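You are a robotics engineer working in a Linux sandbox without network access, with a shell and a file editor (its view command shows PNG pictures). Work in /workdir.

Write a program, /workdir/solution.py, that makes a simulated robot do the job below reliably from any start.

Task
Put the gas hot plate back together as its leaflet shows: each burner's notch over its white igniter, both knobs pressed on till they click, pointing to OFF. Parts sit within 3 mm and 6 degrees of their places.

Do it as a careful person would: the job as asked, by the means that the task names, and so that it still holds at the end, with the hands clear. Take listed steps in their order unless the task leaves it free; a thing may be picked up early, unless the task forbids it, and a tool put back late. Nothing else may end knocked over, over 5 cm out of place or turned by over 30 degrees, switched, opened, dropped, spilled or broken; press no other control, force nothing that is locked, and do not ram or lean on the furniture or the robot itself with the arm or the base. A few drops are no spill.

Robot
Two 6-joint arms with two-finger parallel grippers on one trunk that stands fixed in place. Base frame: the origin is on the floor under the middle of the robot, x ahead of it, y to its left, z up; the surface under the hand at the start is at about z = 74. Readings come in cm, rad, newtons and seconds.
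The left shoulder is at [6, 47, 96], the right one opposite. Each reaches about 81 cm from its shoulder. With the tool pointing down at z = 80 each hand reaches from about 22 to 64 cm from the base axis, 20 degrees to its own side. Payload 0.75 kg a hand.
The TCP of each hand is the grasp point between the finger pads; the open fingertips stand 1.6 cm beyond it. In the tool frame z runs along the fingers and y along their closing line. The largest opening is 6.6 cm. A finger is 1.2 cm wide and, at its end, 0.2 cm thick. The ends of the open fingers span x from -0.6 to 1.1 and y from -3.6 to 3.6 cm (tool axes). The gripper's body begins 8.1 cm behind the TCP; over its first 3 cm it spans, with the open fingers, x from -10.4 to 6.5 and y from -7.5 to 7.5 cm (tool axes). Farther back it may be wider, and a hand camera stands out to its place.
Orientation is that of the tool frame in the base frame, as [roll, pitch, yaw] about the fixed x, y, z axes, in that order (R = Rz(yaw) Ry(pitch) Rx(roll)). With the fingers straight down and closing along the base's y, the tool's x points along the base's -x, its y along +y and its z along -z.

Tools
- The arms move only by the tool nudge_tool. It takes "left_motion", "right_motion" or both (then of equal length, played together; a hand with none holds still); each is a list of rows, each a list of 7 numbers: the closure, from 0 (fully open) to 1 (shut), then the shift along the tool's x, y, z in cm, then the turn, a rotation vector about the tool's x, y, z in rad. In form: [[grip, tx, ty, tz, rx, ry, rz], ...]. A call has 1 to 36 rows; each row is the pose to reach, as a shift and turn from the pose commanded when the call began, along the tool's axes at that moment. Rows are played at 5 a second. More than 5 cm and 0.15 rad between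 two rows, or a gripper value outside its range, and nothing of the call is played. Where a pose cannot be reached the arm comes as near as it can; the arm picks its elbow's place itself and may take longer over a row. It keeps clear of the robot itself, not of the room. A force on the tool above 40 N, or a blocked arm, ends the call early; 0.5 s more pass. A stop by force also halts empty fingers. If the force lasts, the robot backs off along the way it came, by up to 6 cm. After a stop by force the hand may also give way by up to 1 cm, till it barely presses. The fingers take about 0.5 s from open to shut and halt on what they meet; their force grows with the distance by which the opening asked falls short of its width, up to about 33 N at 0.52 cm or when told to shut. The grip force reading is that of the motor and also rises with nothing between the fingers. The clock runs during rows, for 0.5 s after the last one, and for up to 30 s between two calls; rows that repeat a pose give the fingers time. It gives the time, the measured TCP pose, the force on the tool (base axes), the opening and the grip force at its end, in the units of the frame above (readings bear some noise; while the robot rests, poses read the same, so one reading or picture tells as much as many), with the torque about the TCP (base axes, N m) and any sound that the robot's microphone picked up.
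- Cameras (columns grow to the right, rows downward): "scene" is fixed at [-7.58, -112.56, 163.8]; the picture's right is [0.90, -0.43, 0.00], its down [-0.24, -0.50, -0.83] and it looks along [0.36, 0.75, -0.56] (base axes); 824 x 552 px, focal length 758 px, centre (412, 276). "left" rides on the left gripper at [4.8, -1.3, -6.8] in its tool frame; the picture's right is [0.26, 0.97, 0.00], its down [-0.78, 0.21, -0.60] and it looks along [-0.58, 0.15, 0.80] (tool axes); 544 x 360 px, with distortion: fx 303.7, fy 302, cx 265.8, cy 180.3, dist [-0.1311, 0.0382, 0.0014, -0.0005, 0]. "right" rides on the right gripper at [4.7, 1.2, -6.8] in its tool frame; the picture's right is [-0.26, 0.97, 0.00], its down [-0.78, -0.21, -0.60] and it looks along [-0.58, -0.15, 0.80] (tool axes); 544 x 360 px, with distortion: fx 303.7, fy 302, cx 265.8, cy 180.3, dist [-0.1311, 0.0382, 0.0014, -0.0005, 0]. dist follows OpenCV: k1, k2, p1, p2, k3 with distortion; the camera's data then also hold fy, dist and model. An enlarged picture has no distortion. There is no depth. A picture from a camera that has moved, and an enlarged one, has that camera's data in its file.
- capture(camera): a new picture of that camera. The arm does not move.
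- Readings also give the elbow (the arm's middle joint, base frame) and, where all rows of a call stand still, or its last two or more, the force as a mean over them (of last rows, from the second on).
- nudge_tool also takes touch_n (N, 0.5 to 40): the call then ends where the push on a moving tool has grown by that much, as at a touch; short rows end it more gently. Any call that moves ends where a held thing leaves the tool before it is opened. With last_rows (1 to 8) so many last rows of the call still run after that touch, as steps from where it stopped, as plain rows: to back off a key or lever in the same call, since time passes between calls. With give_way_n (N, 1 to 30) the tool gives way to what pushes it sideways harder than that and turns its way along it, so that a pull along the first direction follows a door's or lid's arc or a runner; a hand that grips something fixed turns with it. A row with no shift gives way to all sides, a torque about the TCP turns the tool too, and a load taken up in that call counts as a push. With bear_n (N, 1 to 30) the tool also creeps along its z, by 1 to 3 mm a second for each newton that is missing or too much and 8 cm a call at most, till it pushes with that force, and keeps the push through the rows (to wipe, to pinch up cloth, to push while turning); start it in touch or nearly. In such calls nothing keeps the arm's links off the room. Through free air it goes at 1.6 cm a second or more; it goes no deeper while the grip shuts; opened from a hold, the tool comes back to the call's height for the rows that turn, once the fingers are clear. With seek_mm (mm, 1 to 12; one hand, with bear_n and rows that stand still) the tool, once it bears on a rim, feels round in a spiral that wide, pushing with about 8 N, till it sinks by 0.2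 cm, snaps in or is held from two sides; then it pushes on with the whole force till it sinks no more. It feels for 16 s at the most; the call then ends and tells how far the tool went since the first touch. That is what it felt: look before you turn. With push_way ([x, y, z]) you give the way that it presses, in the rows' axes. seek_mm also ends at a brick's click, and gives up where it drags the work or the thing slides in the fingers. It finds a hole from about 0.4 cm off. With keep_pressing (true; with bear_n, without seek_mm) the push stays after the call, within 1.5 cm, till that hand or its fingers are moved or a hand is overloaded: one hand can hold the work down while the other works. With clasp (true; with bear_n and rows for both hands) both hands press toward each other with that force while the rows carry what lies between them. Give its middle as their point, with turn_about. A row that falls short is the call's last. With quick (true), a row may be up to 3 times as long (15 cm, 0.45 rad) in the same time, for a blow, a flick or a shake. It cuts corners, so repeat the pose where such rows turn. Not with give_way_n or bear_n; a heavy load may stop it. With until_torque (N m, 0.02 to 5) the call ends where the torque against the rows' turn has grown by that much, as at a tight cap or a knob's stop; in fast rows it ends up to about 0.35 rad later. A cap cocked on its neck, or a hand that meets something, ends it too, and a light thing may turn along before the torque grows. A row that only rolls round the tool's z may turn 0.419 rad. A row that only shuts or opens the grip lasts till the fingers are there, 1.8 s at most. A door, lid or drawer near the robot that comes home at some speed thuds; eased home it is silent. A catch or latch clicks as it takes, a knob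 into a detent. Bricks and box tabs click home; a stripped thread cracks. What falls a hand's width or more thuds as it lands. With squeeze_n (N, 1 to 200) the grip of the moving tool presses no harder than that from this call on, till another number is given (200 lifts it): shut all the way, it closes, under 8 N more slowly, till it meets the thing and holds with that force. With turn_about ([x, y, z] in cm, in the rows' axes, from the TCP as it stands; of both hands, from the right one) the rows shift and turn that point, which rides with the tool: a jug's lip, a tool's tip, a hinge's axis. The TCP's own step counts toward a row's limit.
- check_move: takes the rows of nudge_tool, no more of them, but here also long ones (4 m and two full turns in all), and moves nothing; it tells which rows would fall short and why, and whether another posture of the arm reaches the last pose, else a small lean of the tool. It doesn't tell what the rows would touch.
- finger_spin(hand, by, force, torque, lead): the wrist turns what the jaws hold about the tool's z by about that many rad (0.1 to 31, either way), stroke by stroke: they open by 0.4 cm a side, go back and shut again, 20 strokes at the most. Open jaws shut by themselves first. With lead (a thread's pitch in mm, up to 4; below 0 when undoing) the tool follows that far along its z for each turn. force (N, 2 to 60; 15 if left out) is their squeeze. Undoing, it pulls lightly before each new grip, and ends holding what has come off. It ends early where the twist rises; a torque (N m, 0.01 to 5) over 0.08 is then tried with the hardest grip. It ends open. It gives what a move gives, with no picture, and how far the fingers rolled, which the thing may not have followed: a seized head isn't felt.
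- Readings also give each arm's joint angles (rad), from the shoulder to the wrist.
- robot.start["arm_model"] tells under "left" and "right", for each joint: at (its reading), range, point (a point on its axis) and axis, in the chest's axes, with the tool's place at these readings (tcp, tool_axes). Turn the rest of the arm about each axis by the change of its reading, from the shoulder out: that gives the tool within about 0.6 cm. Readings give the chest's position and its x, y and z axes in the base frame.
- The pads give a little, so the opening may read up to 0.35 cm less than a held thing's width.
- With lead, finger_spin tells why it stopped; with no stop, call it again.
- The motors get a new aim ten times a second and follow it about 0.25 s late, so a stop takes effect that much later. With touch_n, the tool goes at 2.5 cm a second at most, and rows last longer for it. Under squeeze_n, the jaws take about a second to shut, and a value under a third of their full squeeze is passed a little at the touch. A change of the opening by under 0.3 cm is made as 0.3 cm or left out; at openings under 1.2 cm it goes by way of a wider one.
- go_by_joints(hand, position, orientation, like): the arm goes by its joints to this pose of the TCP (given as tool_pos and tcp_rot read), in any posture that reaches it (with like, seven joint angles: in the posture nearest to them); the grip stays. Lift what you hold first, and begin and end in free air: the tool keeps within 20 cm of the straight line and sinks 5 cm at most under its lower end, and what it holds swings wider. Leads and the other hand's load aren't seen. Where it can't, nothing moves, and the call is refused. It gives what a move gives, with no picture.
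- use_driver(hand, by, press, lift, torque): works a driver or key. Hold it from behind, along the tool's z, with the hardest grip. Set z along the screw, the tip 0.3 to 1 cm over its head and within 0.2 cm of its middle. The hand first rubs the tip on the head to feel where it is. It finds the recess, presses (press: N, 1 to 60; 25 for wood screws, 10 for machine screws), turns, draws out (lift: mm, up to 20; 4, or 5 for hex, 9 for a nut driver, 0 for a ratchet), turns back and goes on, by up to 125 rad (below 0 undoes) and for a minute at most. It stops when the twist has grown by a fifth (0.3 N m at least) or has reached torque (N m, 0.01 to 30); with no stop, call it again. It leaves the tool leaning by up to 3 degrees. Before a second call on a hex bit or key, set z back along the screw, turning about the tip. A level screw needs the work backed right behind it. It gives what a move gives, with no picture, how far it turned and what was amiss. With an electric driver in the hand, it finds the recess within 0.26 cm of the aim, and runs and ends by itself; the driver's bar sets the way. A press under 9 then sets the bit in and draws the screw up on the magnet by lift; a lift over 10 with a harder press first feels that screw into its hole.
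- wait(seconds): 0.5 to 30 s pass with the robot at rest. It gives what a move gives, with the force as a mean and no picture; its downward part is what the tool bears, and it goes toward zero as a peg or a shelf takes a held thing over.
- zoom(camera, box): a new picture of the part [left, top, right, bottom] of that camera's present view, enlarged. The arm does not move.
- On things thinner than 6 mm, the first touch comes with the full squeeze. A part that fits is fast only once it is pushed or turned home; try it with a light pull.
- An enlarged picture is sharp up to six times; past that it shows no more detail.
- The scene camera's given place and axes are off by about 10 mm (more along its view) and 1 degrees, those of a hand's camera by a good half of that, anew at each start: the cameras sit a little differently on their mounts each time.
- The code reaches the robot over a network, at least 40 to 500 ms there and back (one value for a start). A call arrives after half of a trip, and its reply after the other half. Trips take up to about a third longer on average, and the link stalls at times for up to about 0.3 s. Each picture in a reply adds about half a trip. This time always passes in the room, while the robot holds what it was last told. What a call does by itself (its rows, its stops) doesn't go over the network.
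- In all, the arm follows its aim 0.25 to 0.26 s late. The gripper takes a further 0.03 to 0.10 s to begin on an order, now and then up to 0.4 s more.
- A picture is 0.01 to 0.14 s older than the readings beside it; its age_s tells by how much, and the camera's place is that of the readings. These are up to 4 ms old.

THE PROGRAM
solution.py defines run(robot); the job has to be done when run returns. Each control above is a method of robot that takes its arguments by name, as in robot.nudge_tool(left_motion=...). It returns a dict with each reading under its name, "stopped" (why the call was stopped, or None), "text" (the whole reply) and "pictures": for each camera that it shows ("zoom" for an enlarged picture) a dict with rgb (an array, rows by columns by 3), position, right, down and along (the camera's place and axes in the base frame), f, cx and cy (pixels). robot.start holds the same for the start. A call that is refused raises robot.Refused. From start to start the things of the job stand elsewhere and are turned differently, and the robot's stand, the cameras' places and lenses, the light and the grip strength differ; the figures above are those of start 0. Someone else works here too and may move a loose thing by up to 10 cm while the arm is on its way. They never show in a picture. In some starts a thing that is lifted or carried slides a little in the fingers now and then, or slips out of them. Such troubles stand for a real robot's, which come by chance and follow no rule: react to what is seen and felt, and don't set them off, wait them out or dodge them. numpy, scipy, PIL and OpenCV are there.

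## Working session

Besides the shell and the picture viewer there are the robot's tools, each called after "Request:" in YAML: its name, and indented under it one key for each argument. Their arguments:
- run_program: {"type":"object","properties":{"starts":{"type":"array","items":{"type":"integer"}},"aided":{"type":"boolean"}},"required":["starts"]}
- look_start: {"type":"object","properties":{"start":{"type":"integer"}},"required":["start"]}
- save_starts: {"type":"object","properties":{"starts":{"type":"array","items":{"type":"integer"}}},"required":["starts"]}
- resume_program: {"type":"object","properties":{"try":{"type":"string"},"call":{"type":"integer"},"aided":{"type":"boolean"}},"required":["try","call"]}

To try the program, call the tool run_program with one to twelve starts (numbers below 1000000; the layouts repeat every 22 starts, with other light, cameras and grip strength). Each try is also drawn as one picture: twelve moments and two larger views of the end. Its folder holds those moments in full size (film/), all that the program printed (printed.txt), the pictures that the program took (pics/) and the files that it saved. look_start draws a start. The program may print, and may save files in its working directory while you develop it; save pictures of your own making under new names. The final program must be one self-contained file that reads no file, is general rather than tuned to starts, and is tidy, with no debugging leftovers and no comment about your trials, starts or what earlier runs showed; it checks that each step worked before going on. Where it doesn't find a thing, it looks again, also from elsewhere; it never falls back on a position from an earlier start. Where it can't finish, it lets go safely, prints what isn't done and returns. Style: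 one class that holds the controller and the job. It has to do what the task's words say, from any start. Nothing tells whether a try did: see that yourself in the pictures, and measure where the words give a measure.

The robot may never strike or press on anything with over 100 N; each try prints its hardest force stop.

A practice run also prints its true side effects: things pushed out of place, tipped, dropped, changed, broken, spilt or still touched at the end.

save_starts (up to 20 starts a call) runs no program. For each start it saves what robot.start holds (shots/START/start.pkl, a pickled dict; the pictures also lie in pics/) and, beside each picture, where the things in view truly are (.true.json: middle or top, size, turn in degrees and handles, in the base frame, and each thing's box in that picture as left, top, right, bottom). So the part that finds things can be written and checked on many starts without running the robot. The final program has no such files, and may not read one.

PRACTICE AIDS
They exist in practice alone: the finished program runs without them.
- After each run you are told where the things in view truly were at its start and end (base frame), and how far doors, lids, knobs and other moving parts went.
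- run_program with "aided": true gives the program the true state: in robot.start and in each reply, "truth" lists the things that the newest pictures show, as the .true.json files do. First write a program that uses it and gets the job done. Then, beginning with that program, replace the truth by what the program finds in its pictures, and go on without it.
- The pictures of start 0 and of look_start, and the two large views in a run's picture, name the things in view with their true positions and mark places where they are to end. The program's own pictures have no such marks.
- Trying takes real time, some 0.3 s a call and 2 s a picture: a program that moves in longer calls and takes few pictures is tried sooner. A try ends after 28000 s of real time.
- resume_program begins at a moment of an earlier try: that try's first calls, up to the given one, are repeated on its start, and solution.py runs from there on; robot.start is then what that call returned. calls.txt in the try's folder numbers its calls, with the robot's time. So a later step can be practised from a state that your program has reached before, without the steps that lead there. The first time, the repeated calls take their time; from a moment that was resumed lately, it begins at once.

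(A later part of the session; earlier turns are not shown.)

```bash
cd /workdir; cat src/c_vision.py src/d_maps.py
```

```text
# ---------------------------------------------------------------- pictures

def project(lens, points):
    """Pixels of points given in the camera's frame."""
    x, y = np.moveaxis(points[..., :2] / np.maximum(points[..., 2:], 0.1), -1, 0)
    k1, k2, p1, p2, _ = lens.distortion
    r2 = np.minimum(x * x + y * y, 3)
    radial = 1 + k1 * r2 + k2 * r2 * r2
    return np.stack([x * radial + 2 * p1 * x * y + p2 * (r2 + 2 * x * x),
                     y * radial + p1 * (r2 + 2 * y * y) + 2 * p2 * x * y], -1) * lens.focal + lens.centre


def rays_through(lens, pixels):
    """Directions of pixels, in the camera's frame."""
    flat = ((pixels - lens.centre) / lens.focal).reshape(-1, 1, 2)
    flat = cv2.undistortPoints(flat, np.eye(3), lens.distortion)[:, 0]
    return np.c_[flat, np.ones(len(flat))]


def sample(image, pixels):
    pixels = pixels.astype(np.float32)
    return cv2.remap(image, pixels[..., 0], pixels[..., 1], cv2.INTER_LINEAR, borderMode=cv2.BORDER_REPLICATE)


def pixels_of(view, points):
    return project(view.lens, apply(inv(view.pose), points))


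def in_sight(view, points):
    """Whether points fall into the picture and not onto the robot's own fingers."""
    local = apply(inv(view.pose), points)
    column, row = np.moveaxis(np.round(project(view.lens, local)).astype(int), -1, 0)
    rows, columns = view.free.shape
    return view.free[np.clip(row, 0, rows - 1), np.clip(column, 0, columns - 1)] & (local[..., Z] > 2)


def free_of_fingers(size, lens, mount, opening):
    """Mask of the pixels that the fingers leave free, without the picture's border."""
    mask = np.pad(np.zeros((size[0] - 2, size[1] - 2), np.uint8), 1, constant_values=1)
    window = np.float32([[-1.2, -0.8], [1.2, -0.8], [1.2, 0.8], [-1.2, 0.8]])
    for sign in (1, -1):
        root = np.c_[tuple(grid([-2, 2.3], sign * (opening / 2 + np.array([1.1, 8])), [-3.4, -5.5]))]
        for points in (finger_points(opening, sign, [0, 7]), root):
            points = apply(inv(mount), points)
            hull = cv2.convexHull(np.float32(points[:, :2] / np.maximum(points[:, 2:], 0.2)))
            area, corners = cv2.intersectConvexConvex(hull, window)
            if area > 0:
                border = np.linspace(corners[:, 0], np.roll(corners[:, 0], -1, 0), 12, axis=1).reshape(-1, 2)
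                cv2.fillPoly(mask, [np.int32(np.round(project(lens, np.c_[border, np.ones(len(border))])))], 1)
    return cv2.dilate(mask, np.ones((9, 9), np.uint8)) == 0


def outline(shape, pose, view, others):
    """The shape's edge points that show in the view, with their normals and colour contrasts."""
    eye = (inv(pose) @ view.pose)[:3, 3]
    x, y, _, radius, low, high, _, _, rounding = shape.tubes[shape.tubes[:, 5] - shape.tubes[:, 4] > 0.3].T
    bearing = np.arctan2(eye[Y] - y, eye[X] - x)
    spread = np.arccos(np.minimum(radius / np.hypot(eye[X] - x, eye[Y] - y), 1))
    flanks = [np.c_[x + radius * np.cos(angle), y + radius * np.sin(angle), low + (high - low) * share,
                    np.tile([0, 0, 1], (len(x), 1)), rounding]
              for angle in (bearing + spread, bearing - spread) for share in (0.2, 0.4, 0.6, 0.8)]
    edges = np.vstack([shape.edges, *flanks])
    edges = edges[in_sight(view, apply(pose, edges[:, :3]))]
    points, normals = edges[:, :3], unit(np.cross(edges[:, 3:6], edges[:, :3] - eye))
    rays = np.vstack([points + 0.02 * normals, points - 0.02 * normals]) - eye
    depth, material = cast(shape, eye, rays)
    for other, other_pose in others:
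        other_depth, other_material = cast(other.hull, (inv(other_pose) @ view.pose)[:3, 3],
                                           rays @ (inv(other_pose) @ pose)[:3, :3].T)
        depth, material = np.minimum(depth, other_depth), np.where(other_depth < depth, other_material, material)
    depth, material = depth.reshape(2, -1), material.reshape(2, -1)
    mix = CONTRAST[material[0], material[1]]
    seen = mix.any(1) & (np.abs(depth.min(0) - 1) * norm(points - eye, axis=1) < 0.25)
    outward = normals * np.where(depth[0] > depth[1], 1, -1)[:, None]
    points = points + outward * edges[:, 6:]
    rays = (points + 0.02 * outward - eye)[seen]
    seen[seen] = (1 - cast(shape.hull, eye, rays)[0]) * norm(rays, axis=1) < 0.25 + 1.5 * edges[seen, 6]
    return Record(points=points[seen], normals=normals[seen], mix=mix[seen])


def edge_pixels(lens, pose, edges):
    """For a pose in the camera's frame: the edges' pixels and normals, and their slopes by that pose."""
    points, normals = apply(pose, edges.points), edges.normals @ pose[:3, :3].T
    pixels = project(lens, points)
    across = unit(project(lens, points + 0.01 * np.cross(normals, unit(points))) - pixels)[:, ::-1] * [-1, 1]
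    across *= np.sign(((project(lens, points + 0.01 * normals) - pixels) * across).sum(1))[:, None]
    slopes = np.stack([((project(lens, points + 1e-3 * pose[:3, axis]) - pixels) * across).sum(1) / 1e-3
                       for axis in (X, Y, Z)], 1)
    return pixels, across, np.c_[slopes, np.cross(edges.points, slopes)]


def find_edges(image, pixels, across, mix, reach):
    """Offset and strength of the likeliest edge across each pixel, within the reach."""
    steps = np.arange(-reach - 3, reach + 3.01, 0.5)
    lines = pixels[:, None] + steps[:, None] * across[:, None]
    colours = sum(sample(image, lines + k * across[:, None, ::-1] * [-1, 1]) for k in (-1, 0, 1)) / 3
    rise = 2 * gaussian_filter1d(np.einsum("nsc,nc->ns", colours, mix), 1.4, axis=1, order=1)
    before, here, after, steps = rise[:, 5:-7], rise[:, 6:-6], rise[:, 7:-5], steps[6:-6]
    merit = np.where((here > before) & (here >= after) & (here > 2), np.minimum(here, 25 + 0.2 * here), 0)
    best = np.arange(len(pixels)), (merit * np.exp(-(steps / reach) ** 2)).argmax(1)
    fine = (before - after)[best] / np.minimum((before - 2 * here + after)[best], -1e-6)
    return steps[best[1]] + 0.25 * np.clip(fine, -1, 1), np.where(merit[best] > 0, here[best], 0)


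def fit_edges(edges_in, pose, views, doubt, reaches, roughness=0.0):
    """Moves a pose until its edges lie on those in the views.

    doubt holds the standard deviations of the pose at the outset, reaches the search widths (cm)
    of the rounds. The result's score is the share of the edge points that were found.
    """
    prior, guess = np.diag(1 / np.square(doubt)), pose
    for number, reach in enumerate(reaches):
        if number % 2 == 0:
            outlines = [(view, edges_in(view, pose)) for view in views]
        rows = []
        for view, edges in outlines:
            if len(edges.points):
                local = inv(view.pose) @ pose
                scale = view.lens.focal[0] / np.median(apply(local, edges.points)[:, Z])
                width = np.clip((reach + roughness) * scale, 2, 40)
                pixels, across, slopes = edge_pixels(view.lens, local, edges)
                offset, strength = find_edges(view.image, pixels, across, edges.mix, width)
                rows.append(np.c_[slopes, offset, strength, np.tile([width, scale], (len(offset), 1))])
        if sum(map(len, rows)) < 12:
            return Record(pose=guess, score=0.0, count=0, total=0, certainty=0 * prior)
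        slopes, (offset, strength, width, scale) = np.vstack(rows)[:, :6], np.vstack(rows)[:, 6:].T
        step, home = np.zeros(6), to_vector(inv(pose) @ guess)
        for narrowing in 0.7 ** np.arange(6):
            spread = np.maximum(0.4 * width * narrowing, np.maximum(0.35, (0.015 + 1.5 * roughness) * scale))
            weight = 0.15 * np.minimum(strength / 15, 1) / (spread + (offset - slopes @ step) ** 2 / spread) ** 2
            certainty = (slopes.T * weight) @ slopes
            step = np.linalg.solve(certainty + prior, (slopes.T * weight) @ offset + prior @ home)
        pose = pose @ from_vector(step)
    found = (np.abs(offset - slopes @ step) < np.maximum(0.9, (0.045 + roughness) * scale)) & (strength > 3)
    return Record(pose=pose, score=found.mean(), count=found.sum(), total=len(found), certainty=certainty)


WIDE, NARROW = (0.8, 0.6, 0.4, 0.25, 0.15, 0.1, 0.08, 0.08), (0.3, 0.2, 0.12, 0.08, 0.08, 0.08)


def fit(shape, pose, views, doubt, reaches=NARROW, others=(), pivot=np.eye(4)):
    """Fits a shape among others; the doubt holds at the pivot, a frame fixed to the shape."""
    def edges_in(view, at):
        edges = outline(shape, at @ inv(pivot), view, others)
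        return Record(points=apply(inv(pivot), edges.points), normals=edges.normals @ pivot[:3, :3], mix=edges.mix)

    found = fit_edges(edges_in, pose @ pivot, views, doubt, reaches, shape.roughness)
    found.pose = found.pose @ inv(pivot)
    return found


def slide_onto_edges(shape, pose, view, reach):
    """The pose swung about the camera, by up to reach pixels, to where its outline matches best."""
    edges = outline(shape, pose, view, ())
    if len(edges.points) < 12:
        return pose
    pixels, across, _ = edge_pixels(view.lens, inv(view.pose) @ pose, edges)
    blurred = cv2.GaussianBlur(view.image, (0, 0), 2)
    slopes = np.dstack([cv2.Sobel(blurred, -1, 1, 0), cv2.Sobel(blurred, -1, 0, 1)]) / 8 * view.free[..., None]
    slopes = np.pad(slopes, ((reach + 40,) * 2, (reach + 40,) * 2, (0, 0)))
    some = slice(None, None, len(pixels) // 250 + 1)
    mixes = np.c_[edges.mix * across[:, :1], edges.mix * across[:, 1:]][some]
    middle, span, tries = pixels.mean(0), 2 * reach + 1, []
    for angle in (0, -0.035, 0.035):
        corners = np.round((pixels[some] - middle) @ turn(Z, angle)[:2, :2].T + middle).astype(int) + 40
        match = sum(np.clip(slopes[y:y + span:2, x:x + span:2] @ mix, 0, 5) for (x, y), mix in zip(corners, mixes))
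        row, column = np.unravel_index(match.argmax(), match.shape)
        tries.append((match.max(), angle, 2 * column - reach, 2 * row - reach))
    _, angle, *moved = max(tries)
    old, new = unit(rays_through(view.lens, np.array([middle, middle + moved])))
    swing = from_vector([0, 0, 0, *angle * new]) @ from_vector([0, 0, 0, *np.cross(old, new)])
    return view.pose @ swing @ inv(view.pose) @ pose


def fit_mount(side, lens, image):
    """The camera's pose on the hand, from a picture of its own wide open fingers."""
    mount, lines = MOUNT[side], []
    for sign in (1, -1):
        tip, back = finger_points(FULL_OPENING - 0.017, sign, [0, 1]).reshape(2, 4, 3)
        for start, run, count in ((tip[0], tip[2] - tip[0], 10), (tip[1], 2.6 * (back[1] - tip[1]), 16),
                                  (tip[2], 3.6 * (back[2] - tip[2]), 16), (tip[0], tip[1] - tip[0], 2)):
            points = start + np.linspace(0, 1, count + 2)[1:-1, None] * run
            normals = unit(np.cross(run, points - mount[:3, 3]))
            outward = np.sign(((points - [0.2, sign * (FULL_OPENING / 2 + 0.3), 0]) * normals).sum(1))
            lines.append(np.c_[points, normals * outward[:, None]])
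    lines = np.vstack(lines)
    edges = Record(points=lines[:, :3], normals=lines[:, 3:], mix=np.tile([0.45, 0.35, 0.2], (len(lines), 1)))
    _, across, _ = edge_pixels(lens, inv(mount), edges)
    light = cv2.GaussianBlur(np.log(image @ np.float32(edges.mix[0]) + 10), (0, 0), 2)
    slopes = np.dstack([cv2.Sobel(light, -1, 1, 0), cv2.Sobel(light, -1, 0, 1)]) / 8
    moves = np.c_[tuple(grid(np.linspace(-1.4, 1.4, 36), np.linspace(-1.4, 1.4, 36), np.linspace(-1.8, 1.8, 25)))]
    pixels = project(lens, apply(inv(mount), edges.points) - moves[:, None])
    match = np.clip((sample(slopes, pixels) * across).sum(-1), -0.02, 0.06).sum(1)
    view = Record(image=image, lens=lens, pose=mount @ shift(*moves[match.argmax()]))
    hand = fit_edges(lambda *_: edges, np.eye(4), [view], [0.4] * 3 + [0.007] * 3, (0.2, 0.15, 0.1, 0.06, 0.06))
    return inv(hand.pose) @ view.pose, hand.score


def face_mark(kind, pose, views, span=np.pi):
    """A knob's or burner's pose, turned within the span so that x points at its mark or notch: its last block."""
    angles = np.arange(-span, span, DEG / 2)
    inner, outer, _, half, z = kind.shape.blocks[-1, :5]
    along, across = np.linspace(inner + 0.12, outer - 0.3, 6), np.linspace(-0.7, 0.7, 6) * half
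    lines = [(np.c_[along, np.full(6, sign * half)], [0, sign * 0.06]) for sign in (1, -1)]
    lines.append((np.c_[np.full(6, inner), across], [-0.07, 0]))
    merit, lines_seen = 0, 0
    for line, step in lines:
        points = apply(pose @ turn(Z, angles), np.c_[np.vstack([line + step, line - step]), np.full(12, z)])
        total, seen = 0, 0
        for view in views:
            colours = np.log(sample(view.image, pixels_of(view, points)) + 20)
            visible = in_sight(view, points).reshape(-1, 2, 6, 1).all(1)
            change = (visible * (colours[:, :6] - colours[:, 6:])).sum(1) / np.maximum(visible.sum(1), 2)
            total, seen = total + np.sqrt(norm(change, axis=1)), seen + visible.any((1, 2))
        merit, lines_seen = merit + total / np.maximum(seen, 1), lines_seen + (seen > 0)
    merit = gaussian_filter1d(merit / np.maximum(lines_seen, 2), 2, mode="wrap")
    return pose @ turn(Z, angles[merit.argmax()])


def face_up(kind, pose, views):
    """A cap's or burner's pose, turned over if need be: one of its faces has a step all round, the other is plain."""
    upright, overturned = sorted([pose, pose @ shift(0, 0, 2 * kind.waist) @ turn(X, np.pi)], key=tilt_of)
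    view = max(views, key=lambda view: unit((inv(upright) @ view.pose)[:3, 3])[Z])
    radii = kind.step.radius + np.arange(-0.4, 0.4, 0.02)
    points = apply(upright, ring(1, 0, 48)[:, None] * radii[:, None] + kind.step.z * UP)
    points = points[in_sight(view, points).all(1)]
    if tilt_of(upright) > FALLEN or len(points) < 12:
        return pose
    light = np.log(sample(cv2.GaussianBlur(view.image.mean(2), (0, 0), 1), pixels_of(view, points)) + 15)
    steps = np.abs(gaussian_filter1d(light, 1.5) - gaussian_filter1d(light, 4.5))[:, 6:-6].max(1)
    log("      step", np.percentile(steps, 60).round(3)) #DBG
    return upright if (np.percentile(steps, 60) > 0.04) == kind.step.on_top else overturned


# ---------------------------------------------------------------- maps of the table from above

CELL = 0.25
MAP_X, MAP_Y = np.meshgrid(np.arange(10, 100, CELL), np.arange(-80, 80, CELL), indexing="ij")
MAP_POINTS = np.dstack([MAP_X, MAP_Y, 0 * MAP_X])


def cells_of(points):
    return (np.clip((points[..., X] - MAP_X[0, 0]) / CELL + 0.5, 0, MAP_X.shape[0] - 1).astype(int),
            np.clip((points[..., Y] - MAP_Y[0, 0]) / CELL + 0.5, 0, MAP_Y.shape[1] - 1).astype(int))


def distance_from(pose):
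    return np.hypot(MAP_X - pose[X, 3], MAP_Y - pose[Y, 3])


def widen(heights, radius):
    size = 2 * round(radius / CELL) + 1
    return cv2.dilate(heights, cv2.getStructuringElement(cv2.MORPH_ELLIPSE, (size, size)))


def beyond_board(board, points):
    """How far points lie outside the board's edge; below zero on it."""
    return (np.abs(apply(inv(board), points)[..., :2]) - BOARD_HALF).max(-1)


def from_above(view, height, plate=None):
    """The picture laid on the map at that height, and where it shows anything that the plate doesn't hide."""
    points = np.dstack(np.broadcast_arrays(MAP_X, MAP_Y, height))
    seen = in_sight(view, points)
    if plate is not None:
        eye = (inv(plate) @ view.pose)[:3, 3]
        seen[seen] = cast(PLATE_BODY, eye, apply(inv(plate), points[seen]) - eye)[0] > 0.99
    return sample(view.image, pixels_of(view, points)), seen


def on_table(board, points):
    """Whether points lie behind the table's front edge, which runs along the board's."""
    return apply(inv(board), points)[..., X] > -BOARD_HALF[X] - TABLE_BEFORE_BOARD


def mosaic(views, height, plate, board=None):
    """Map of the logarithms of red, green and blue, each place mostly from the nearest view; nan where none shows it.

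    Given the board, what has the dark floor behind it is left out.
    """
    total, weights = np.zeros(MAP_X.shape + (3,)), np.zeros(MAP_X.shape + (1,))
    for view in views:
        colours, seen = from_above(view, height, plate)
        if board is not None:
            eye = view.pose[:3, 3]
            onward = np.broadcast_to((eye[Z] - TABLE_Z) / (eye[Z] - height), MAP_X.shape)
            seen &= on_table(board, eye + onward[..., None] * (MAP_POINTS - eye))
        weight = (seen * np.exp(-(distance_from(view.pose) / 11) ** 2))[..., None]
        total, weights = total + weight * np.log(colours + 8), weights + weight
    return total / np.where(weights > 1e-9, weights, np.nan)


def heights_of(shape, pose, radius):
    """Map of the height of a shape's upper side; zero beside it."""
    near = distance_from(pose) < radius
    eye = pose[:3, 3] + [0, 0, 1000]
    rays = np.c_[MAP_X[near], MAP_Y[near], np.full(near.sum(), pose[Z, 3])] - eye
    depth, _ = cast(shape.hull, apply(inv(pose), eye[None])[0], rays @ pose[:3, :3])
    heights = np.zeros(MAP_X.shape, np.float32)
    heights[near] = np.maximum(eye[Z] - 1000 * depth, 0)
    return heights


def best_matches(evidence, shape, material, yaws, least, area=True):
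    """Poses in the area at which the evidence for a shape's material stands out from what is beside it, best first."""
    radius = np.ceil(norm(shape.edges[:, :2], axis=1).max() + 2)
    steps = np.arange(-radius, radius + CELL / 2, CELL)
    rays = np.c_[tuple(grid(steps, steps, [-1000]))]
    known, evidence = np.float32(np.isfinite(evidence)), np.float32(np.nan_to_num(evidence))

    def mean_over(patch):
        share = cv2.filter2D(known, -1, patch / patch.sum())
        return cv2.filter2D(evidence, -1, patch / patch.sum()) / np.where(share > 0.4, share, np.nan)

    merit, best_yaw = np.zeros(MAP_X.shape), np.zeros(MAP_X.shape)
    for yaw in yaws:
        inside = cast(shape, np.array([0, 0, 1000]), rays @ turn(Z, yaw)[:3, :3])[1] == material
        inside = np.float32(inside).reshape(len(steps), -1)
        match = mean_over(inside) - mean_over(widen(inside, 1.5) - widen(inside, 0.25))
        merit, best_yaw = np.fmax(merit, match), np.where(match > merit, yaw, best_yaw)
    peaks = zip(*np.nonzero(area & (merit > least) & (merit == cv2.dilate(merit, np.ones((13, 13))))))
    return [shift(MAP_X[cell], MAP_Y[cell], 0) @ turn(Z, best_yaw[cell])
            for cell in sorted(peaks, key=lambda cell: -merit[cell])]


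def find_plate(view, top, riders=()):
    """The best fit of the plate in one view, given roughly the height of its top and the shapes that ride on it."""
    colours, seen = from_above(view, top)
    red, green, blue = np.moveaxis(colours + 1, -1, 0)
    evidence = seen * np.where((red > 1.3 * green) & (red > 1.15 * blue) & (green < 1.25 * blue), 1, -1)
    fits = [Record(score=0, count=0)]
    for spot in best_matches(evidence, PLATE_BODY, RED, DEG * np.arange(0, 180, 4), 0.05)[:3]:
        for flip, rise in zip(*grid([0, np.pi], [0, -1.5, 1.5])):
            pose = slide_onto_edges(PLATE, shift(0, 0, top + rise) @ spot @ turn(Z, flip), view, 40)
            for reaches in ((1.5, 1.2, *WIDE), WIDE)[:1 + bool(riders)]:
                others = [(shape, pose @ place) for shape, place in riders]
                fits.append(fit(PLATE, pose, [view], [3, 3, 3, 0.1, 0.1, 0.2], reaches, others))
                pose = fits[-1].pose
        if any(result.score > 0.7 and result.count > 200 for result in fits):
            break
    return max(fits, key=lambda result: result.score * result.count)


def warmth_of(colours, plate):
    """Map of how much more red than blue the colours are, counted from the wood around the plate."""
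    warmth, distance = colours[..., 0] - colours[..., 2], distance_from(plate)
    around = warmth[(distance > 20) & (distance < 32) & (np.abs(MAP_X - plate[X, 3] + 6) < 14)]
    return warmth - np.median(around[np.isfinite(around)])


def find_board(views, plate):
    """The pose of the wooden board, by its warm colour against the table's; None if it doesn't show."""
    level = plate[Z, 3] - PLATE_HEIGHT
    evidence = np.nan_to_num(np.clip(warmth_of(mosaic(views, level, plate), plate), -0.5, 0))
    spots = best_matches(evidence, BOARD, WOOD, DEG * np.arange(-8, 9, 1), 0.05, distance_from(plate) < 20)
    return shift(0, 0, level) @ spots[0] if spots else None


def likely_spots(kind, colours, plate, area):
    """Where in the area a mosaic's colours suggest a part of this kind."""
    if kind.material == STEEL:
        evidence, least = -np.minimum(np.abs(warmth_of(colours, plate) + 0.45), 0.4), 0.09
    elif kind.material == BRASS:
        evidence, least = colours[..., 1] - colours[..., 2], 0.3
    else:
        evidence, least = -colours.max(-1), 0.4
    yaws = DEG * np.arange(0, 90, 4) if kind is GRATE else [0]
    return best_matches(evidence, kind.shape, kind.material, yaws, least, area)


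def lying_poses(kind, spot):
    """How a part may lie at a spot: level, over an edge or fallen over; each with the score that spares trying it."""
    centre = shift(0, 0, kind.height / 2)
    over_edge = min(1.2 * BOARD_THICKNESS / kind.radius, 0.6)
    yaws = np.arange(8) * np.pi / 4 if kind is KNOB else [yaw_of(spot)]
    fallen = [1.4, 2.2] if kind is KNOB else [over_edge + 0.25] + [np.pi / 2] * (kind.material == BRASS)
    for tipping, bar in zip([0, over_edge, *fallen], [0.9, 0.8, 0.6, 0.6]):
        for way, yaw in product(np.arange(6 if tipping else 1) * np.pi / 3, yaws):
            turned = turn(Z, way) @ turn(Y, tipping) @ turn(Z, yaw - way)
            yield shift(*(spot @ centre)[:3, 3]) @ turned @ inv(centre), bar


def recognise(kind, spot, height_doubt, views, others):
    """The best fit, in any one view, of a part that lies about at a spot."""
    rim = apply(spot, ring(kind.radius, kind.height / 2, 12))
    views = sorted(views, key=lambda view: norm((view.pose - spot)[:3, 3]) - 30 * in_sight(view, rim).mean())
    views = [view for view in views[:2] if in_sight(view, rim).mean() > 0.5]
    best = Record(score=0)
    for (pose, bar), view in product(lying_poses(kind, spot), views):
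        if best.score < bar:
            doubt = [1, 1, 1, 0.3, 0.3, 0.3] if tilt_of(pose) > FALLEN else [1, 1, height_doubt, 0.1, 0.1, 0.3]
            found = fit(kind.shape, pose, [view], doubt, WIDE, others)
            if kind.material == BRASS and found.score > 0.3:
                pose = face_mark(kind, found.pose, [view])
                found = fit(kind.shape, pose, [view], [0.3, 0.3, 0.2, 0.05, 0.05, 0.1], NARROW, others)
            found.score *= min(found.count / 40, 1) * (1 - 0.05 * tilt_of(pose))
            best = max(best, found, key=lambda result: result.score)
    return best
```

```bash
cd /workdir; sed -n 1,480p src/e_job.py
```

```text
# ---------------------------------------------------------------- the job

PAD = shift(PAD_X, 0, 1.0)
RUN_UP = DEG * np.array([0.7, 1.6, 1.5, 1.2, 1.6, 1.2])
BAND = FRICTION * [0, 1, 1, 0, 0, 0]
SEEN, CLEAR = 0.55, 0.78


def log(*a): #DBG
    with open("log.txt", "a") as f: print(*a, file=f) #DBG
class Trouble(Exception):
    """A step did not go as planned."""


class Stopped(Trouble):
    """The robot ended a motion on its force reading, which the joints' friction alone can bring about."""


class Moved(Trouble):
    """A thing does not show where it was."""


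def middle_of(part):
    return (part.pose @ shift(0, 0, part.kind.height / 2))[:3, 3]


def approach(part, grip):
    """The direction from which the hand comes down on a part, and how far off it lines up."""
    aslant = 10 * DEG < tilt_of(part.pose) < FALLEN
    return part.pose[:3, Z] if aslant else UP, part.kind.height + 1 - min(grip.low, 1)


class HotPlateJob:
    """Drives both arms through the steps of the leaflet."""

    def __init__(self, robot):
        self.robot, self.state = robot, robot.start
        self.plate, self.board, self.parts = None, None, []
        self.seats = [Record(kind=kind, pose=shift(0, y, 0) @ kind.seat, part=None, done=False, failed_grasps=[])
                      for kind, y in STEPS]
        for seat, next_on_top in zip(self.seats, [None, None, *self.seats[4:], None, None]):
            seat.cover = next_on_top
        self.arms = []
        for name, side in (("left", LEFT), ("right", RIGHT)):
            arm = Record(name=name, side=side, offsets=np.zeros(6), base=np.zeros(3), mount=MOUNT[side],
                         opening=FULL_OPENING, part=None, lag=np.zeros(6), sense=np.ones(6), up=UP,
                         in_step=False, parked=False)
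            self.read(arm)
            arm.aim = arm.joints
            self.arms.append(arm)

    # ------------------------------------------------------------ readings

    def read(self, arm):
        pose = shift(*self.state[f"{arm.name}_tool_pos"])
        pose[:3, :3] = Rotation.from_euler("xyz", self.state[f"{arm.name}_tcp_rot"]).as_matrix()
        arm.joints, arm.width = inverse(arm.side, pose), self.state[f"{arm.name}_grip_width"]

    @staticmethod
    def tool_at(arm, joints):
        return shift(*arm.base) @ forward(arm.side, joints + arm.offsets)

    def tool(self, arm):
        """Where the tool truly is."""
        return self.tool_at(arm, arm.joints)

    @staticmethod
    def solve(arm, tool):
        """The joint readings at which the tool is truly at this pose."""
        return inverse(arm.side, shift(*-arm.base) @ tool) - arm.offsets

    def look(self, arm, around=None, radius=0.0):
        """A picture from the hand camera, enlarged around a point if one is given."""
        if around is None:
            picture = self.robot.capture(camera=arm.name)["pictures"][arm.name]
        else:
            local = apply(inv(self.tool(arm) @ arm.mount), around[None])[0]
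            size = np.array(arm.size[::-1])
            half = size / 2 * np.clip(2 * radius * arm.lens.focal[1] / max(local[Z], 1) / size[1], 0.36, 0.98)
            middle = np.clip(project(arm.lens, local), half, size - half)
            box = np.r_[middle - half, middle + half]
            picture = self.robot.zoom(camera=arm.name, box=box.round().astype(int).tolist())["pictures"]["zoom"]
        lens = Record(focal=np.array([picture["f"], picture.get("fy", picture["f"])]),
                      centre=np.array([picture["cx"], picture["cy"]]) - 0.5,
                      distortion=np.array(picture.get("dist", np.zeros(5)), float))
        image = np.float32(picture["rgb"])
        if around is None:
            arm.lens, arm.size = lens, image.shape[:2]
        return Record(image=image, lens=lens, pose=self.tool(arm) @ arm.mount, arm=arm, joints=arm.joints,
                      free=free_of_fingers(image.shape, lens, arm.mount, arm.width))

    # ------------------------------------------------------------ motion

    def play(self, arm, waypoints):
        """Runs the arm through these joint angles, in rows short enough for the robot."""
        path = [arm.aim]
        for joints in waypoints:
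            poses = forward(arm.side, np.linspace(path[-1], joints, 9))
            moves = 8 * to_vector(inv(poses[:-1]) @ poses[1:])
            rows = 1 + int(max(norm(moves[:, :3], axis=1).max() / 3.5, norm(moves[:, 3:], axis=1).max() / 0.12))
            path += list(np.linspace(path[-1], joints, rows + 1)[1:])
        closure = 1 - arm.opening / FULL_OPENING
        arm.parked = False
        for first in range(0, len(path) - 1, 30):
            stretch = np.array(path[first:first + 31])
            poses = forward(arm.side, stretch)
            rows = [[closure, *row] for row in to_vector(inv(poses[0]) @ poses[1:]).tolist()]
            self.state = self.robot.nudge_tool(**{f"{arm.name}_motion": rows})
            self.read(arm)
            if arm.part and arm.part.kind is KNOB and re.search("heard.*(snap|click)", self.state["text"]):
                arm.part.clicked = True
            if "heard" in self.state["text"]: log("      " + re.search("heard.*", self.state["text"])[0]) #DBG
            miss, stopped = to_vector(inv(poses[-1]) @ forward(arm.side, arm.joints)), self.state["stopped"]
            if stopped or norm(miss[:3]) > 8 or norm(miss[3:]) > 0.2:
                log("      STOP", stopped, arm.joints.round(2), self.state[arm.name + "_ft_force"], sys._getframe(1).f_code.co_name, sys._getframe(2).f_code.co_name) #DBG
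                arm.aim, arm.in_step = arm.joints, False
                if arm.part and stopped and "left the tool" in stopped:
                    self.note_release(arm)
                if stopped and "force" in stopped:
                    raise Stopped(f"the {arm.name} arm was stopped by force")
                raise Trouble(f"the {arm.name} arm stopped: {stopped or 'it fell short'}")
            arm.aim = stretch[-1]

    def get_in_step(self, arm):
        """Rows count from the robot's commanded pose; one absolute move makes that known again."""
        if not arm.in_step:
            pose = forward(arm.side, arm.aim)
            self.state = self.robot.go_by_joints(
                hand=arm.name, position=pose[:3, 3].tolist(), like=np.insert(arm.aim, 2, 0).tolist(),
                orientation=Rotation.from_matrix(pose[:3, :3]).as_euler("xyz").tolist())
            self.read(arm)
            arm.in_step = not self.state["stopped"]

    def set_opening(self, arm, opening):
        arm.opening = min(opening, FULL_OPENING)
        self.play(arm, [arm.aim] * 3)

    def travel(self, arm, tool):
        """Brings the tool to a pose through free air, with the other arm out of the way."""
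        for other in self.arms:
            if other is not arm and not other.parked:
                self.park(other)
        self.fly(arm, self.solve(arm, tool))

    def park(self, arm):
        self.fly(arm, inverse(arm.side, shift(27, -55 * arm.side, 104) @ hand_pose(np.pi, 0)))
        arm.parked = True

    def fly(self, arm, joints):
        """Goes to a posture through free air; after a stop it tries a little higher."""
        for attempt in range(12):
            path = self.flight_path(arm, joints, min(attempt, 4))
            with suppress(Stopped):
                if self.laden(arm):
                    self.carry(arm, path)
                else:
                    self.play(arm, [path[0], path[0], *path, path[-1]] - BAND - self.sag(arm))
                self.play(arm, [joints + BAND - self.sag(arm)] * 3)
                return self.get_in_step(arm)
        raise Trouble(f"the {arm.name} arm is blocked")

    def flight_path(self, arm, joints, allowance):
        """Joint angles on the way to a posture, with the shoulder lifted wherever things are near."""
        hull, heights = hand_hull(arm.side, arm.width)[0], self.flying_heights() + allowance
        path = np.linspace(arm.joints, joints, 3 + int(np.abs(joints - arm.joints) @ [25, 25, 15, 8, 8, 6]))
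        if arm.part:
            hull = np.vstack([hull, apply(inv(arm.grasp), arm.part.kind.shape.edges[::5, :3])])
            path = self.levelled(arm, path)
        for _ in range(3):
            points = apply(self.tool_at(arm, path), hull)
            lever = norm(points[..., :2] - shoulder(arm.side)[:2], axis=-1)
            lacking = (heights[cells_of(points)] - points[..., Z]) / np.maximum(lever, 25)
            path[:, 1] -= maximum_filter1d(np.clip(lacking.max(1), 0, 0.2), 7)
        return path

    def levelled(self, arm, path):
        """The path with as much of the held part's tipping taken out as the joints allow."""
        tools = self.tool_at(arm, path)
        ups = (tools @ inv(arm.grasp))[:, :3, Z]
        tipping = np.cross(ups, unit(np.linspace(ups[0], ups[-1], len(ups))))
        for share in (1, 0.7, 0.4):
            righted = tools.copy()
            righted[:, :3, :3] = Rotation.from_rotvec(share * tipping).as_matrix() @ tools[:, :3, :3]
            level = self.solve(arm, righted)
            if np.isinf(strain(level)).sum() <= np.isinf(strain(path)).sum() and np.abs(np.diff(level.T)).max() < 0.35:
                return level
        return path

    def carry(self, arm, path):
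        """Takes a heavy part along a path; shoulder and elbow move by turns, or their friction would read as a force."""
        far_out = np.where(too_far_to_lift(path), path[:, 1], np.inf)
        lifts = np.minimum(path[:, 1], np.minimum.accumulate(far_out[::-1])[::-1])
        for first in range(0, len(path) - 1, 6):
            leg = path[first:first + 7].copy()
            leg[:, 1] = lifts[first:first + 7].min()
            self.heave(arm, leg[0, 1])
            across = leg + BAND * np.sign(leg[-1, 2] - leg[0, 2])
            self.play(arm, [leg[0] + BAND, leg[0] + BAND, across[0], *across] - self.sag(arm))

    def heave(self, arm, lift):
        """Raises the shoulder to this angle under a heavy part; far out it only creeps, so the aim stays close to it."""
        aim, rows = arm.joints - BAND - self.sag(arm), 2
        for _ in range(120):
            before = arm.joints[1]
            if before < lift + 0.3 * DEG:
                return
            aim[1] = before - (BAND + self.sag(arm))[1] - 1.3 * DEG
            self.play(arm, [aim] * rows)
            rows = 2 if arm.joints[1] < before - 0.5 * DEG else 25
        raise Trouble(f"the {arm.name} arm cannot lift its load")

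    @staticmethod
    def laden(arm):
        return arm.part is not None and arm.part.kind is GRATE

    def overloaded(self, arm):
        return self.laden(arm) and too_far_to_lift(arm.joints)

    def sag(self, arm):
        return SAG + HEAVY_SAG * self.laden(arm)

    def lead(self, arm, direction):
        """How far the aim must lie ahead of the joints: going down (1), at rest (0) or going up (-1)."""
        return direction * arm.sense * FRICTION - self.sag(arm) + arm.lag

    def line_up(self, arm, goal):
        """Comes down on a tool pose with a run-up, so that each joint's friction always acts the same way."""
        joints = self.solve(arm, goal)
        start = joints - arm.sense * RUN_UP
        aims = np.vstack([[start + self.lead(arm, -1)] * 4, np.linspace(start, joints, 11) + self.lead(arm, 1)])
        if self.overloaded(arm):
            aims[:, 1] = np.maximum(aims[:, 1], arm.joints[1] - 3.2 * DEG)
        self.play(arm, aims)
        return joints - arm.joints

    def settle_over(self, arm, target, probes, tolerance):
        """Lines the tool up until the probes (tool frame) lie over their places.

        target() looks and gives the tool pose that is wanted; the last one is returned.
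        """
        goal, arm.lag = target(), np.zeros(6)
        arm.sense = np.where(self.solve(arm, shift(*-arm.up) @ goal) < self.solve(arm, goal), -1, 1)
        arm.sense[[1, 2, 4]] = 1, 1, -1
        for attempt in range(10):
            if self.solve(arm, goal)[2] < JOINT_LOW[2] + 0.3:
                break
            with suppress(Stopped):
                error = self.line_up(arm, goal)
                goal = target()
                miss = norm(np.cross(apply(self.tool(arm), probes) - apply(goal, probes), arm.up), axis=1).max()
                log(f"      settle {attempt} miss {miss:.2f} h {self.height_over(arm, goal):.2f} err", np.round(error / DEG, 2)) #DBG
                height = self.height_over(arm, goal)
                if miss < tolerance * (1 + 0.15 * attempt) and (-0.45 < height or self.overloaded(arm)) and height < 0.45:
                    return goal
                arm.lag = np.clip(arm.lag + error * (0.4 if attempt else 0.7), -2 * DEG, 2 * DEG)
        raise Trouble(f"the {arm.name} hand could not be lined up")

    def glide(self, arm, goal, heights, direction):
        """Moves the tool along its way of approach, to these heights over a pose."""
        self.play(arm, self.solve(arm, shift(*np.outer(arm.up, heights)) @ goal) + self.lead(arm, direction))

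    def height_over(self, arm, goal):
        return (self.tool(arm) - goal)[:3, 3] @ arm.up

    def aimed_height(self, arm, goal):
        return (self.tool_at(arm, arm.aim - self.lead(arm, 1)) - goal)[:3, 3] @ arm.up

    def lower(self, arm, goal, beyond=0.5):
        """Lowers the tool onto a pose, aiming at most so far beyond it; gives the height that is left."""
        aim = self.aimed_height(arm, goal)
        limit = aim - self.height_over(arm, goal) - beyond
        with suppress(Stopped):
            while aim > limit and self.height_over(arm, goal) > 0.07:
                end = max(aim - max(self.height_over(arm, goal) - 0.12, 0.2), limit)
                self.glide(arm, goal, np.linspace(aim, end, 2 + int((aim - end) / 0.25))[1:], 1)
                aim = end
                log("      lower", round(aim, 2), (self.tool(arm) - goal)[:3, 3].round(2), self.state[arm.name + "_ft_force"]) #DBG
        return self.height_over(arm, goal)

    def press(self, arm, goal):
        """Pushes the held knob ever harder until its click is heard."""
        aim = self.aimed_height(arm, goal)
        with suppress(Stopped):
            while aim > -4 and not arm.part.clicked:
                aim -= 0.3
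                self.glide(arm, goal, [aim + 0.15, aim], 1)
                log("      press", round(aim, 2), (self.tool(arm) - goal)[:3, 3].round(2), self.state[arm.name + "_ft_force"]) #DBG

    def rise(self, arm, height):
        goal = shift(*height * arm.up) @ self.tool(arm)
        for attempt in range(4):
            with suppress(Stopped):
                if self.overloaded(arm) or attempt and self.laden(arm):
                    return self.heave(arm, self.solve(arm, goal)[1])
                start = min(self.height_over(arm, goal), 0)
                return self.glide(arm, goal, np.linspace(start, 0, 2 + int(-start / 0.5)), -1)
        raise Trouble(f"the {arm.name} hand is stuck")

    # ------------------------------------------------------------ room

    def is_held(self, part):
        return any(arm.part is part for arm in self.arms)

    def terrain(self, without=None):
        """Map of the height of the things on the table, the leaflets behind it and the robot's platform."""
        heights = np.full(MAP_X.shape, self.board[Z, 3])
        if without is not None and abs(without.pose[Z, Z]) > np.cos(FALLEN):
            up, origin = (without.pose @ shift(0, 0, without.kind.height * (without.pose[Z, Z] < 0)))[:3, 2:].T
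            underside = origin[Z] - ((MAP_X - origin[X]) * up[X] + (MAP_Y - origin[Y]) * up[Y]) / up[Z]
            heights = np.where(distance_from(without.pose) < without.kind.radius + 4,
                               np.clip(underside, heights - BOARD_THICKNESS, heights), heights)
        leaflets = np.minimum(TABLE_Z + 2 * (MAP_X - self.board[X, 3] - BOARD_HALF[X] - 7), TABLE_Z + 28)
        heights = np.maximum.reduce([heights, leaflets, heights_of(PLATE, self.plate, 23)])
        heights[MAP_X < PLATFORM_X] = PLATFORM_Z
        for part in self.parts:
            if part is not without and not self.is_held(part):
                heights = np.maximum(heights, heights_of(part.kind.shape, part.pose, part.kind.radius + 2))
        return np.float32(heights)

    def flying_heights(self):
        if self.plate is None:
            return np.full(MAP_X.shape, TABLE_Z + 16)
        return np.maximum(widen(self.terrain(), 2.5) + 1.5, self.plate[Z, 3] + 0.5)

    def room(self, part):
        """The terrain for handling a part, widened a little and a lot."""
        heights = self.terrain(part)
        for seat in self.seats:
            heights[(distance_from(self.plate @ seat.pose) < 3.1) & (heights < self.plate[Z, 3] + 2.2)] = self.plate[Z, 3]
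        return widen(heights, 0.25), widen(heights, 1.25)

    def tool_costs(self, arm, tools, opening, room, overload=0.0):
        """Cost of tool poses by posture and by the room for the hand; infinite where they won't do."""
        joints = self.solve(arm, tools)
        costs = strain(joints) + np.where(too_far_to_lift(joints), overload, 0)
        good = np.isfinite(costs)
        costs[good] += 0.5 * strain(self.solve(arm, shift(0, 0, 3) @ tools[good]))
        hull, margins = hand_hull(arm.side, opening)
        extra = []
        for some in np.array_split(tools[good], good.sum() // 3000 + 1):
            points = apply(some, hull)
            cells, level = cells_of(points), points[..., Z] - margins
            tight, wide = ((level - heights[cells]).min(-1) for heights in room)
            extra.append(np.where(tight < 0, np.inf, np.clip(-2 * wide, 0, 2)))
        costs[good] += np.concatenate(extra)
        return costs

    def viewpoints(self, arm, point, distance):
        """Tool poses that aim the camera at a point from so far, their costs and their directions from it."""
        tools = hand_pose(*grid(DEG * np.arange(0, 360, 15), DEG * np.arange(-10, 61, 10)))
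        sights = apply(tools @ arm.mount, np.array([[0, -0.15 * distance, distance]]))[:, 0]
        tools[:, :3, 3] = point - sights
        heights = self.flying_heights()
        costs = self.tool_costs(arm, tools, FULL_OPENING, (heights, heights))
        return tools, costs, unit((tools @ arm.mount)[:, :3, 3] - point)

    def look_from_above(self, point, distance, count=1, radius=None):
        """Pictures of a point by the empty hand that gets there best: from above, then from the side.

        Near the table's edge the camera keeps to the robot's side, so that the dark floor isn't behind the point.
        """
        choices = [(arm, *self.viewpoints(arm, point, distance)) for arm in self.arms if not arm.part]
        arm, tools, costs, sights = min(choices, key=lambda choice: (
            choice[2] + 8 * (1 - choice[3][:, Z])).min() + 0.3 * choice[0].parked)
        costs = costs + 4 * np.maximum(sights[:, X], 0) * (point[X] < self.board[X, 3] - 0.8 * BOARD_HALF[X])
        first = (costs + 8 * (1 - sights[:, Z])).argmin()
        second = (costs + 6 * np.abs(norm(sights - sights[first], axis=1) - 0.6)).argmin()
        views = []
        for index in [first, second][:count]:
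            if np.isfinite(costs[index]):
                self.travel(arm, tools[index])
                views.append(self.look(arm, point, radius) if radius else self.look(arm))
                if radius and point[Z] > self.plate[Z, 3]:
                    self.anchor(views[-1], self.look(arm))
        return views

    # ------------------------------------------------------------ the hot plate, and calibration on it

    def find_hot_plate(self, riders=()):
        """Looks over the table with either hand until the plate shows; gives its pose."""
        top = TABLE_Z + BOARD_THICKNESS + PLATE_HEIGHT
        for x, y, heading in ((34, 14, 165), (38, 30, 180), (30, 4, 200), (40, 18, 130), (26, 20, 180)):
            for arm in self.arms:
                if not arm.part:
                    self.travel(arm, shift(x, -arm.side * y, 106) @ hand_pose(-arm.side * heading * DEG, 0))
                    found = find_plate(self.look(arm), top, riders)
                    if found.score > 0.65 and found.count > 200:
                        return shift(*found.pose[:3, 3]) @ turn(Z, yaw_of(found.pose))
        raise Trouble("the hot plate was not found")

    def find_mount(self, arm, images):
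        arm.mount, score = fit_mount(arm.side, arm.lens, np.mean(images, 0))
        log("mount", arm.name, to_vector(inv(MOUNT[arm.side]) @ arm.mount).round(3), round(score, 2)) #DBG

    def sight_plate(self, arm):
        """The plate as the camera sees it from many postures of the arm."""
        seats = apply(self.plate, np.array([[x, y, 0] for x in (KNOB_X, BURNER_X) for y in (SEAT_Y, -SEAT_Y)]))
        seats = seats[np.argsort(norm(seats - shoulder(arm.side), axis=1))]
        postures = []
        for point, distance in ((seats[0], 30), (seats[1], 24), (seats[2], 27), (seats[:2].mean(0), 21)):
            tools, costs, _ = self.viewpoints(arm, point, distance)
            postures += list(self.solve(arm, tools[(costs < 4) & (tools[:, Z, 3] > self.plate[Z, 3] + 9)]))
        chosen = [min(postures, key=lambda joints: abs(joints[5]))]
        while len(chosen) < 9:
            spread = norm((np.array(postures)[:, None] - chosen) * [4, 4, 2, 1.5, 1.5, 0.5], axis=2).min(1)
            chosen.append(postures[spread.argmax()])
        views, sightings = [], []
        for joints in sorted(chosen, key=lambda joints: joints[5]):
            self.travel(arm, self.tool_at(arm, joints))
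            views.append(self.look(arm))
        self.find_mount(arm, [view.image for view in views])
        for view in views:
            view.pose = self.tool_at(arm, view.joints) @ arm.mount
            view.free = free_of_fingers(view.image.shape, view.lens, arm.mount, FULL_OPENING)
            found = fit(PLATE, slide_onto_edges(PLATE, self.plate, view, 60), [view],
                        [3, 3, 3, 0.1, 0.1, 0.1], (1.5, 1.2, *WIDE))
            if found.score < 0.6:
                found = find_plate(view, self.plate[Z, 3])
            log("   plate view", round(found.score, 2), found.count, to_vector(inv(self.plate) @ found.pose).round(2)) #DBG
            if found.score > 0.6 and found.count > 120:
                sightings.append((view, inv(view.pose) @ found.pose, found.certainty))
        return sightings

    def calibrate(self):
        """Learns the plate's pose, each arm's joint offsets and each camera's place on its hand."""
        for _ in range(3):
            self.plate = self.find_hot_plate()
            self.board = self.board_under_plate()
            sightings = [self.sight_plate(arm) for arm in sorted(self.arms, key=lambda arm: arm.parked)]
            if min(map(len, sightings)) >= 5 and self.adjust(sum(sightings, [])) > 0.85:
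                return
        raise Trouble("the arms could not be calibrated on the hot plate")

    def board_under_plate(self):
        """Where to look for the board: the plate stands toward its back."""
        return shift(-6.5, 0, -PLATE_HEIGHT) @ shift(*self.plate[:3, 3])

    def adjust(self, sightings):
        """Sets the plate's pose and the arms' errors to explain the sightings; gives the share explained."""
        plate, mounts = self.plate, [arm.mount for arm in self.arms]
        doubt = np.r_[5, 5, 5, 1, np.tile([0.03] * 6 + [0.25] * 3 + [0.03] * 3 + [0.004] * 3, 2)]
        noise = np.diag(np.square([0.04] * 3 + [0.002] * 3))
        weights = [inv(np.linalg.cholesky(inv(certainty + np.eye(6)) + noise)) for _, _, certainty in sightings]

        def misfit(scaled):
            values = scaled * doubt
            self.plate = plate @ shift(*values[:3]) @ turn(Z, values[3])
            for arm, mount, own in zip(self.arms, mounts, values[4:].reshape(2, -1)):
                arm.offsets, arm.base, arm.mount = own[:6], own[6:9], from_vector(own[9:]) @ mount
            errors = [weight @ to_vector(inv(self.tool_at(view.arm, view.joints) @ view.arm.mount @ seen) @ self.plate)
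                      for (view, seen, _), weight in zip(sightings, weights)]
            return np.concatenate([*errors, scaled])

        result = least_squares(misfit, np.zeros(len(doubt)), max_nfev=8)
        result = least_squares(misfit, result.x, loss="cauchy", f_scale=2.5, max_nfev=12)
        errors = misfit(result.x)[:-len(doubt)].reshape(-1, 6)
        log("calibrated", self.plate[:3, 3].round(2), round(yaw_of(self.plate) / DEG, 2), "rms", errors.std(0).round(2), len(errors)) #DBG
        for arm in self.arms: log("  ", (arm.offsets / DEG).round(2), arm.base.round(2)) #DBG
        return np.mean(norm(errors, axis=1) < 8)

    def plate_in(self, view):
        """The plate as the view shows it, which takes out what is left of the arm's errors; None if it has moved."""
        for reaches in (NARROW, WIDE):
            found = fit(PLATE, self.plate, [view], [0.1] * 3 + [0.002] * 3, reaches, self.scenery())
            log(f"      plate {found.score:.2f} {found.count}", to_vector(inv(self.plate) @ found.pose).round(3)) #DBG
            if found.score > 0.45 or found.total < 80:
                return found.pose if found.count > 40 else self.plate
        return None

    def anchor(self, view, whole):
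        """Corrects a view's pose by the plate, as a whole picture from the same place shows it."""
        plate = self.plate_in(whole)
        if plate is None:
            self.follow_plate()
        else:
            view.pose = self.plate @ inv(plate) @ view.pose

    def follow_plate(self):
        """Finds the plate again; what lies on it has gone along with it."""
        riders = [part for part in self.parts if part.pose[Z, 3] > self.plate[Z, 3] - 1 and not self.is_held(part)]
```

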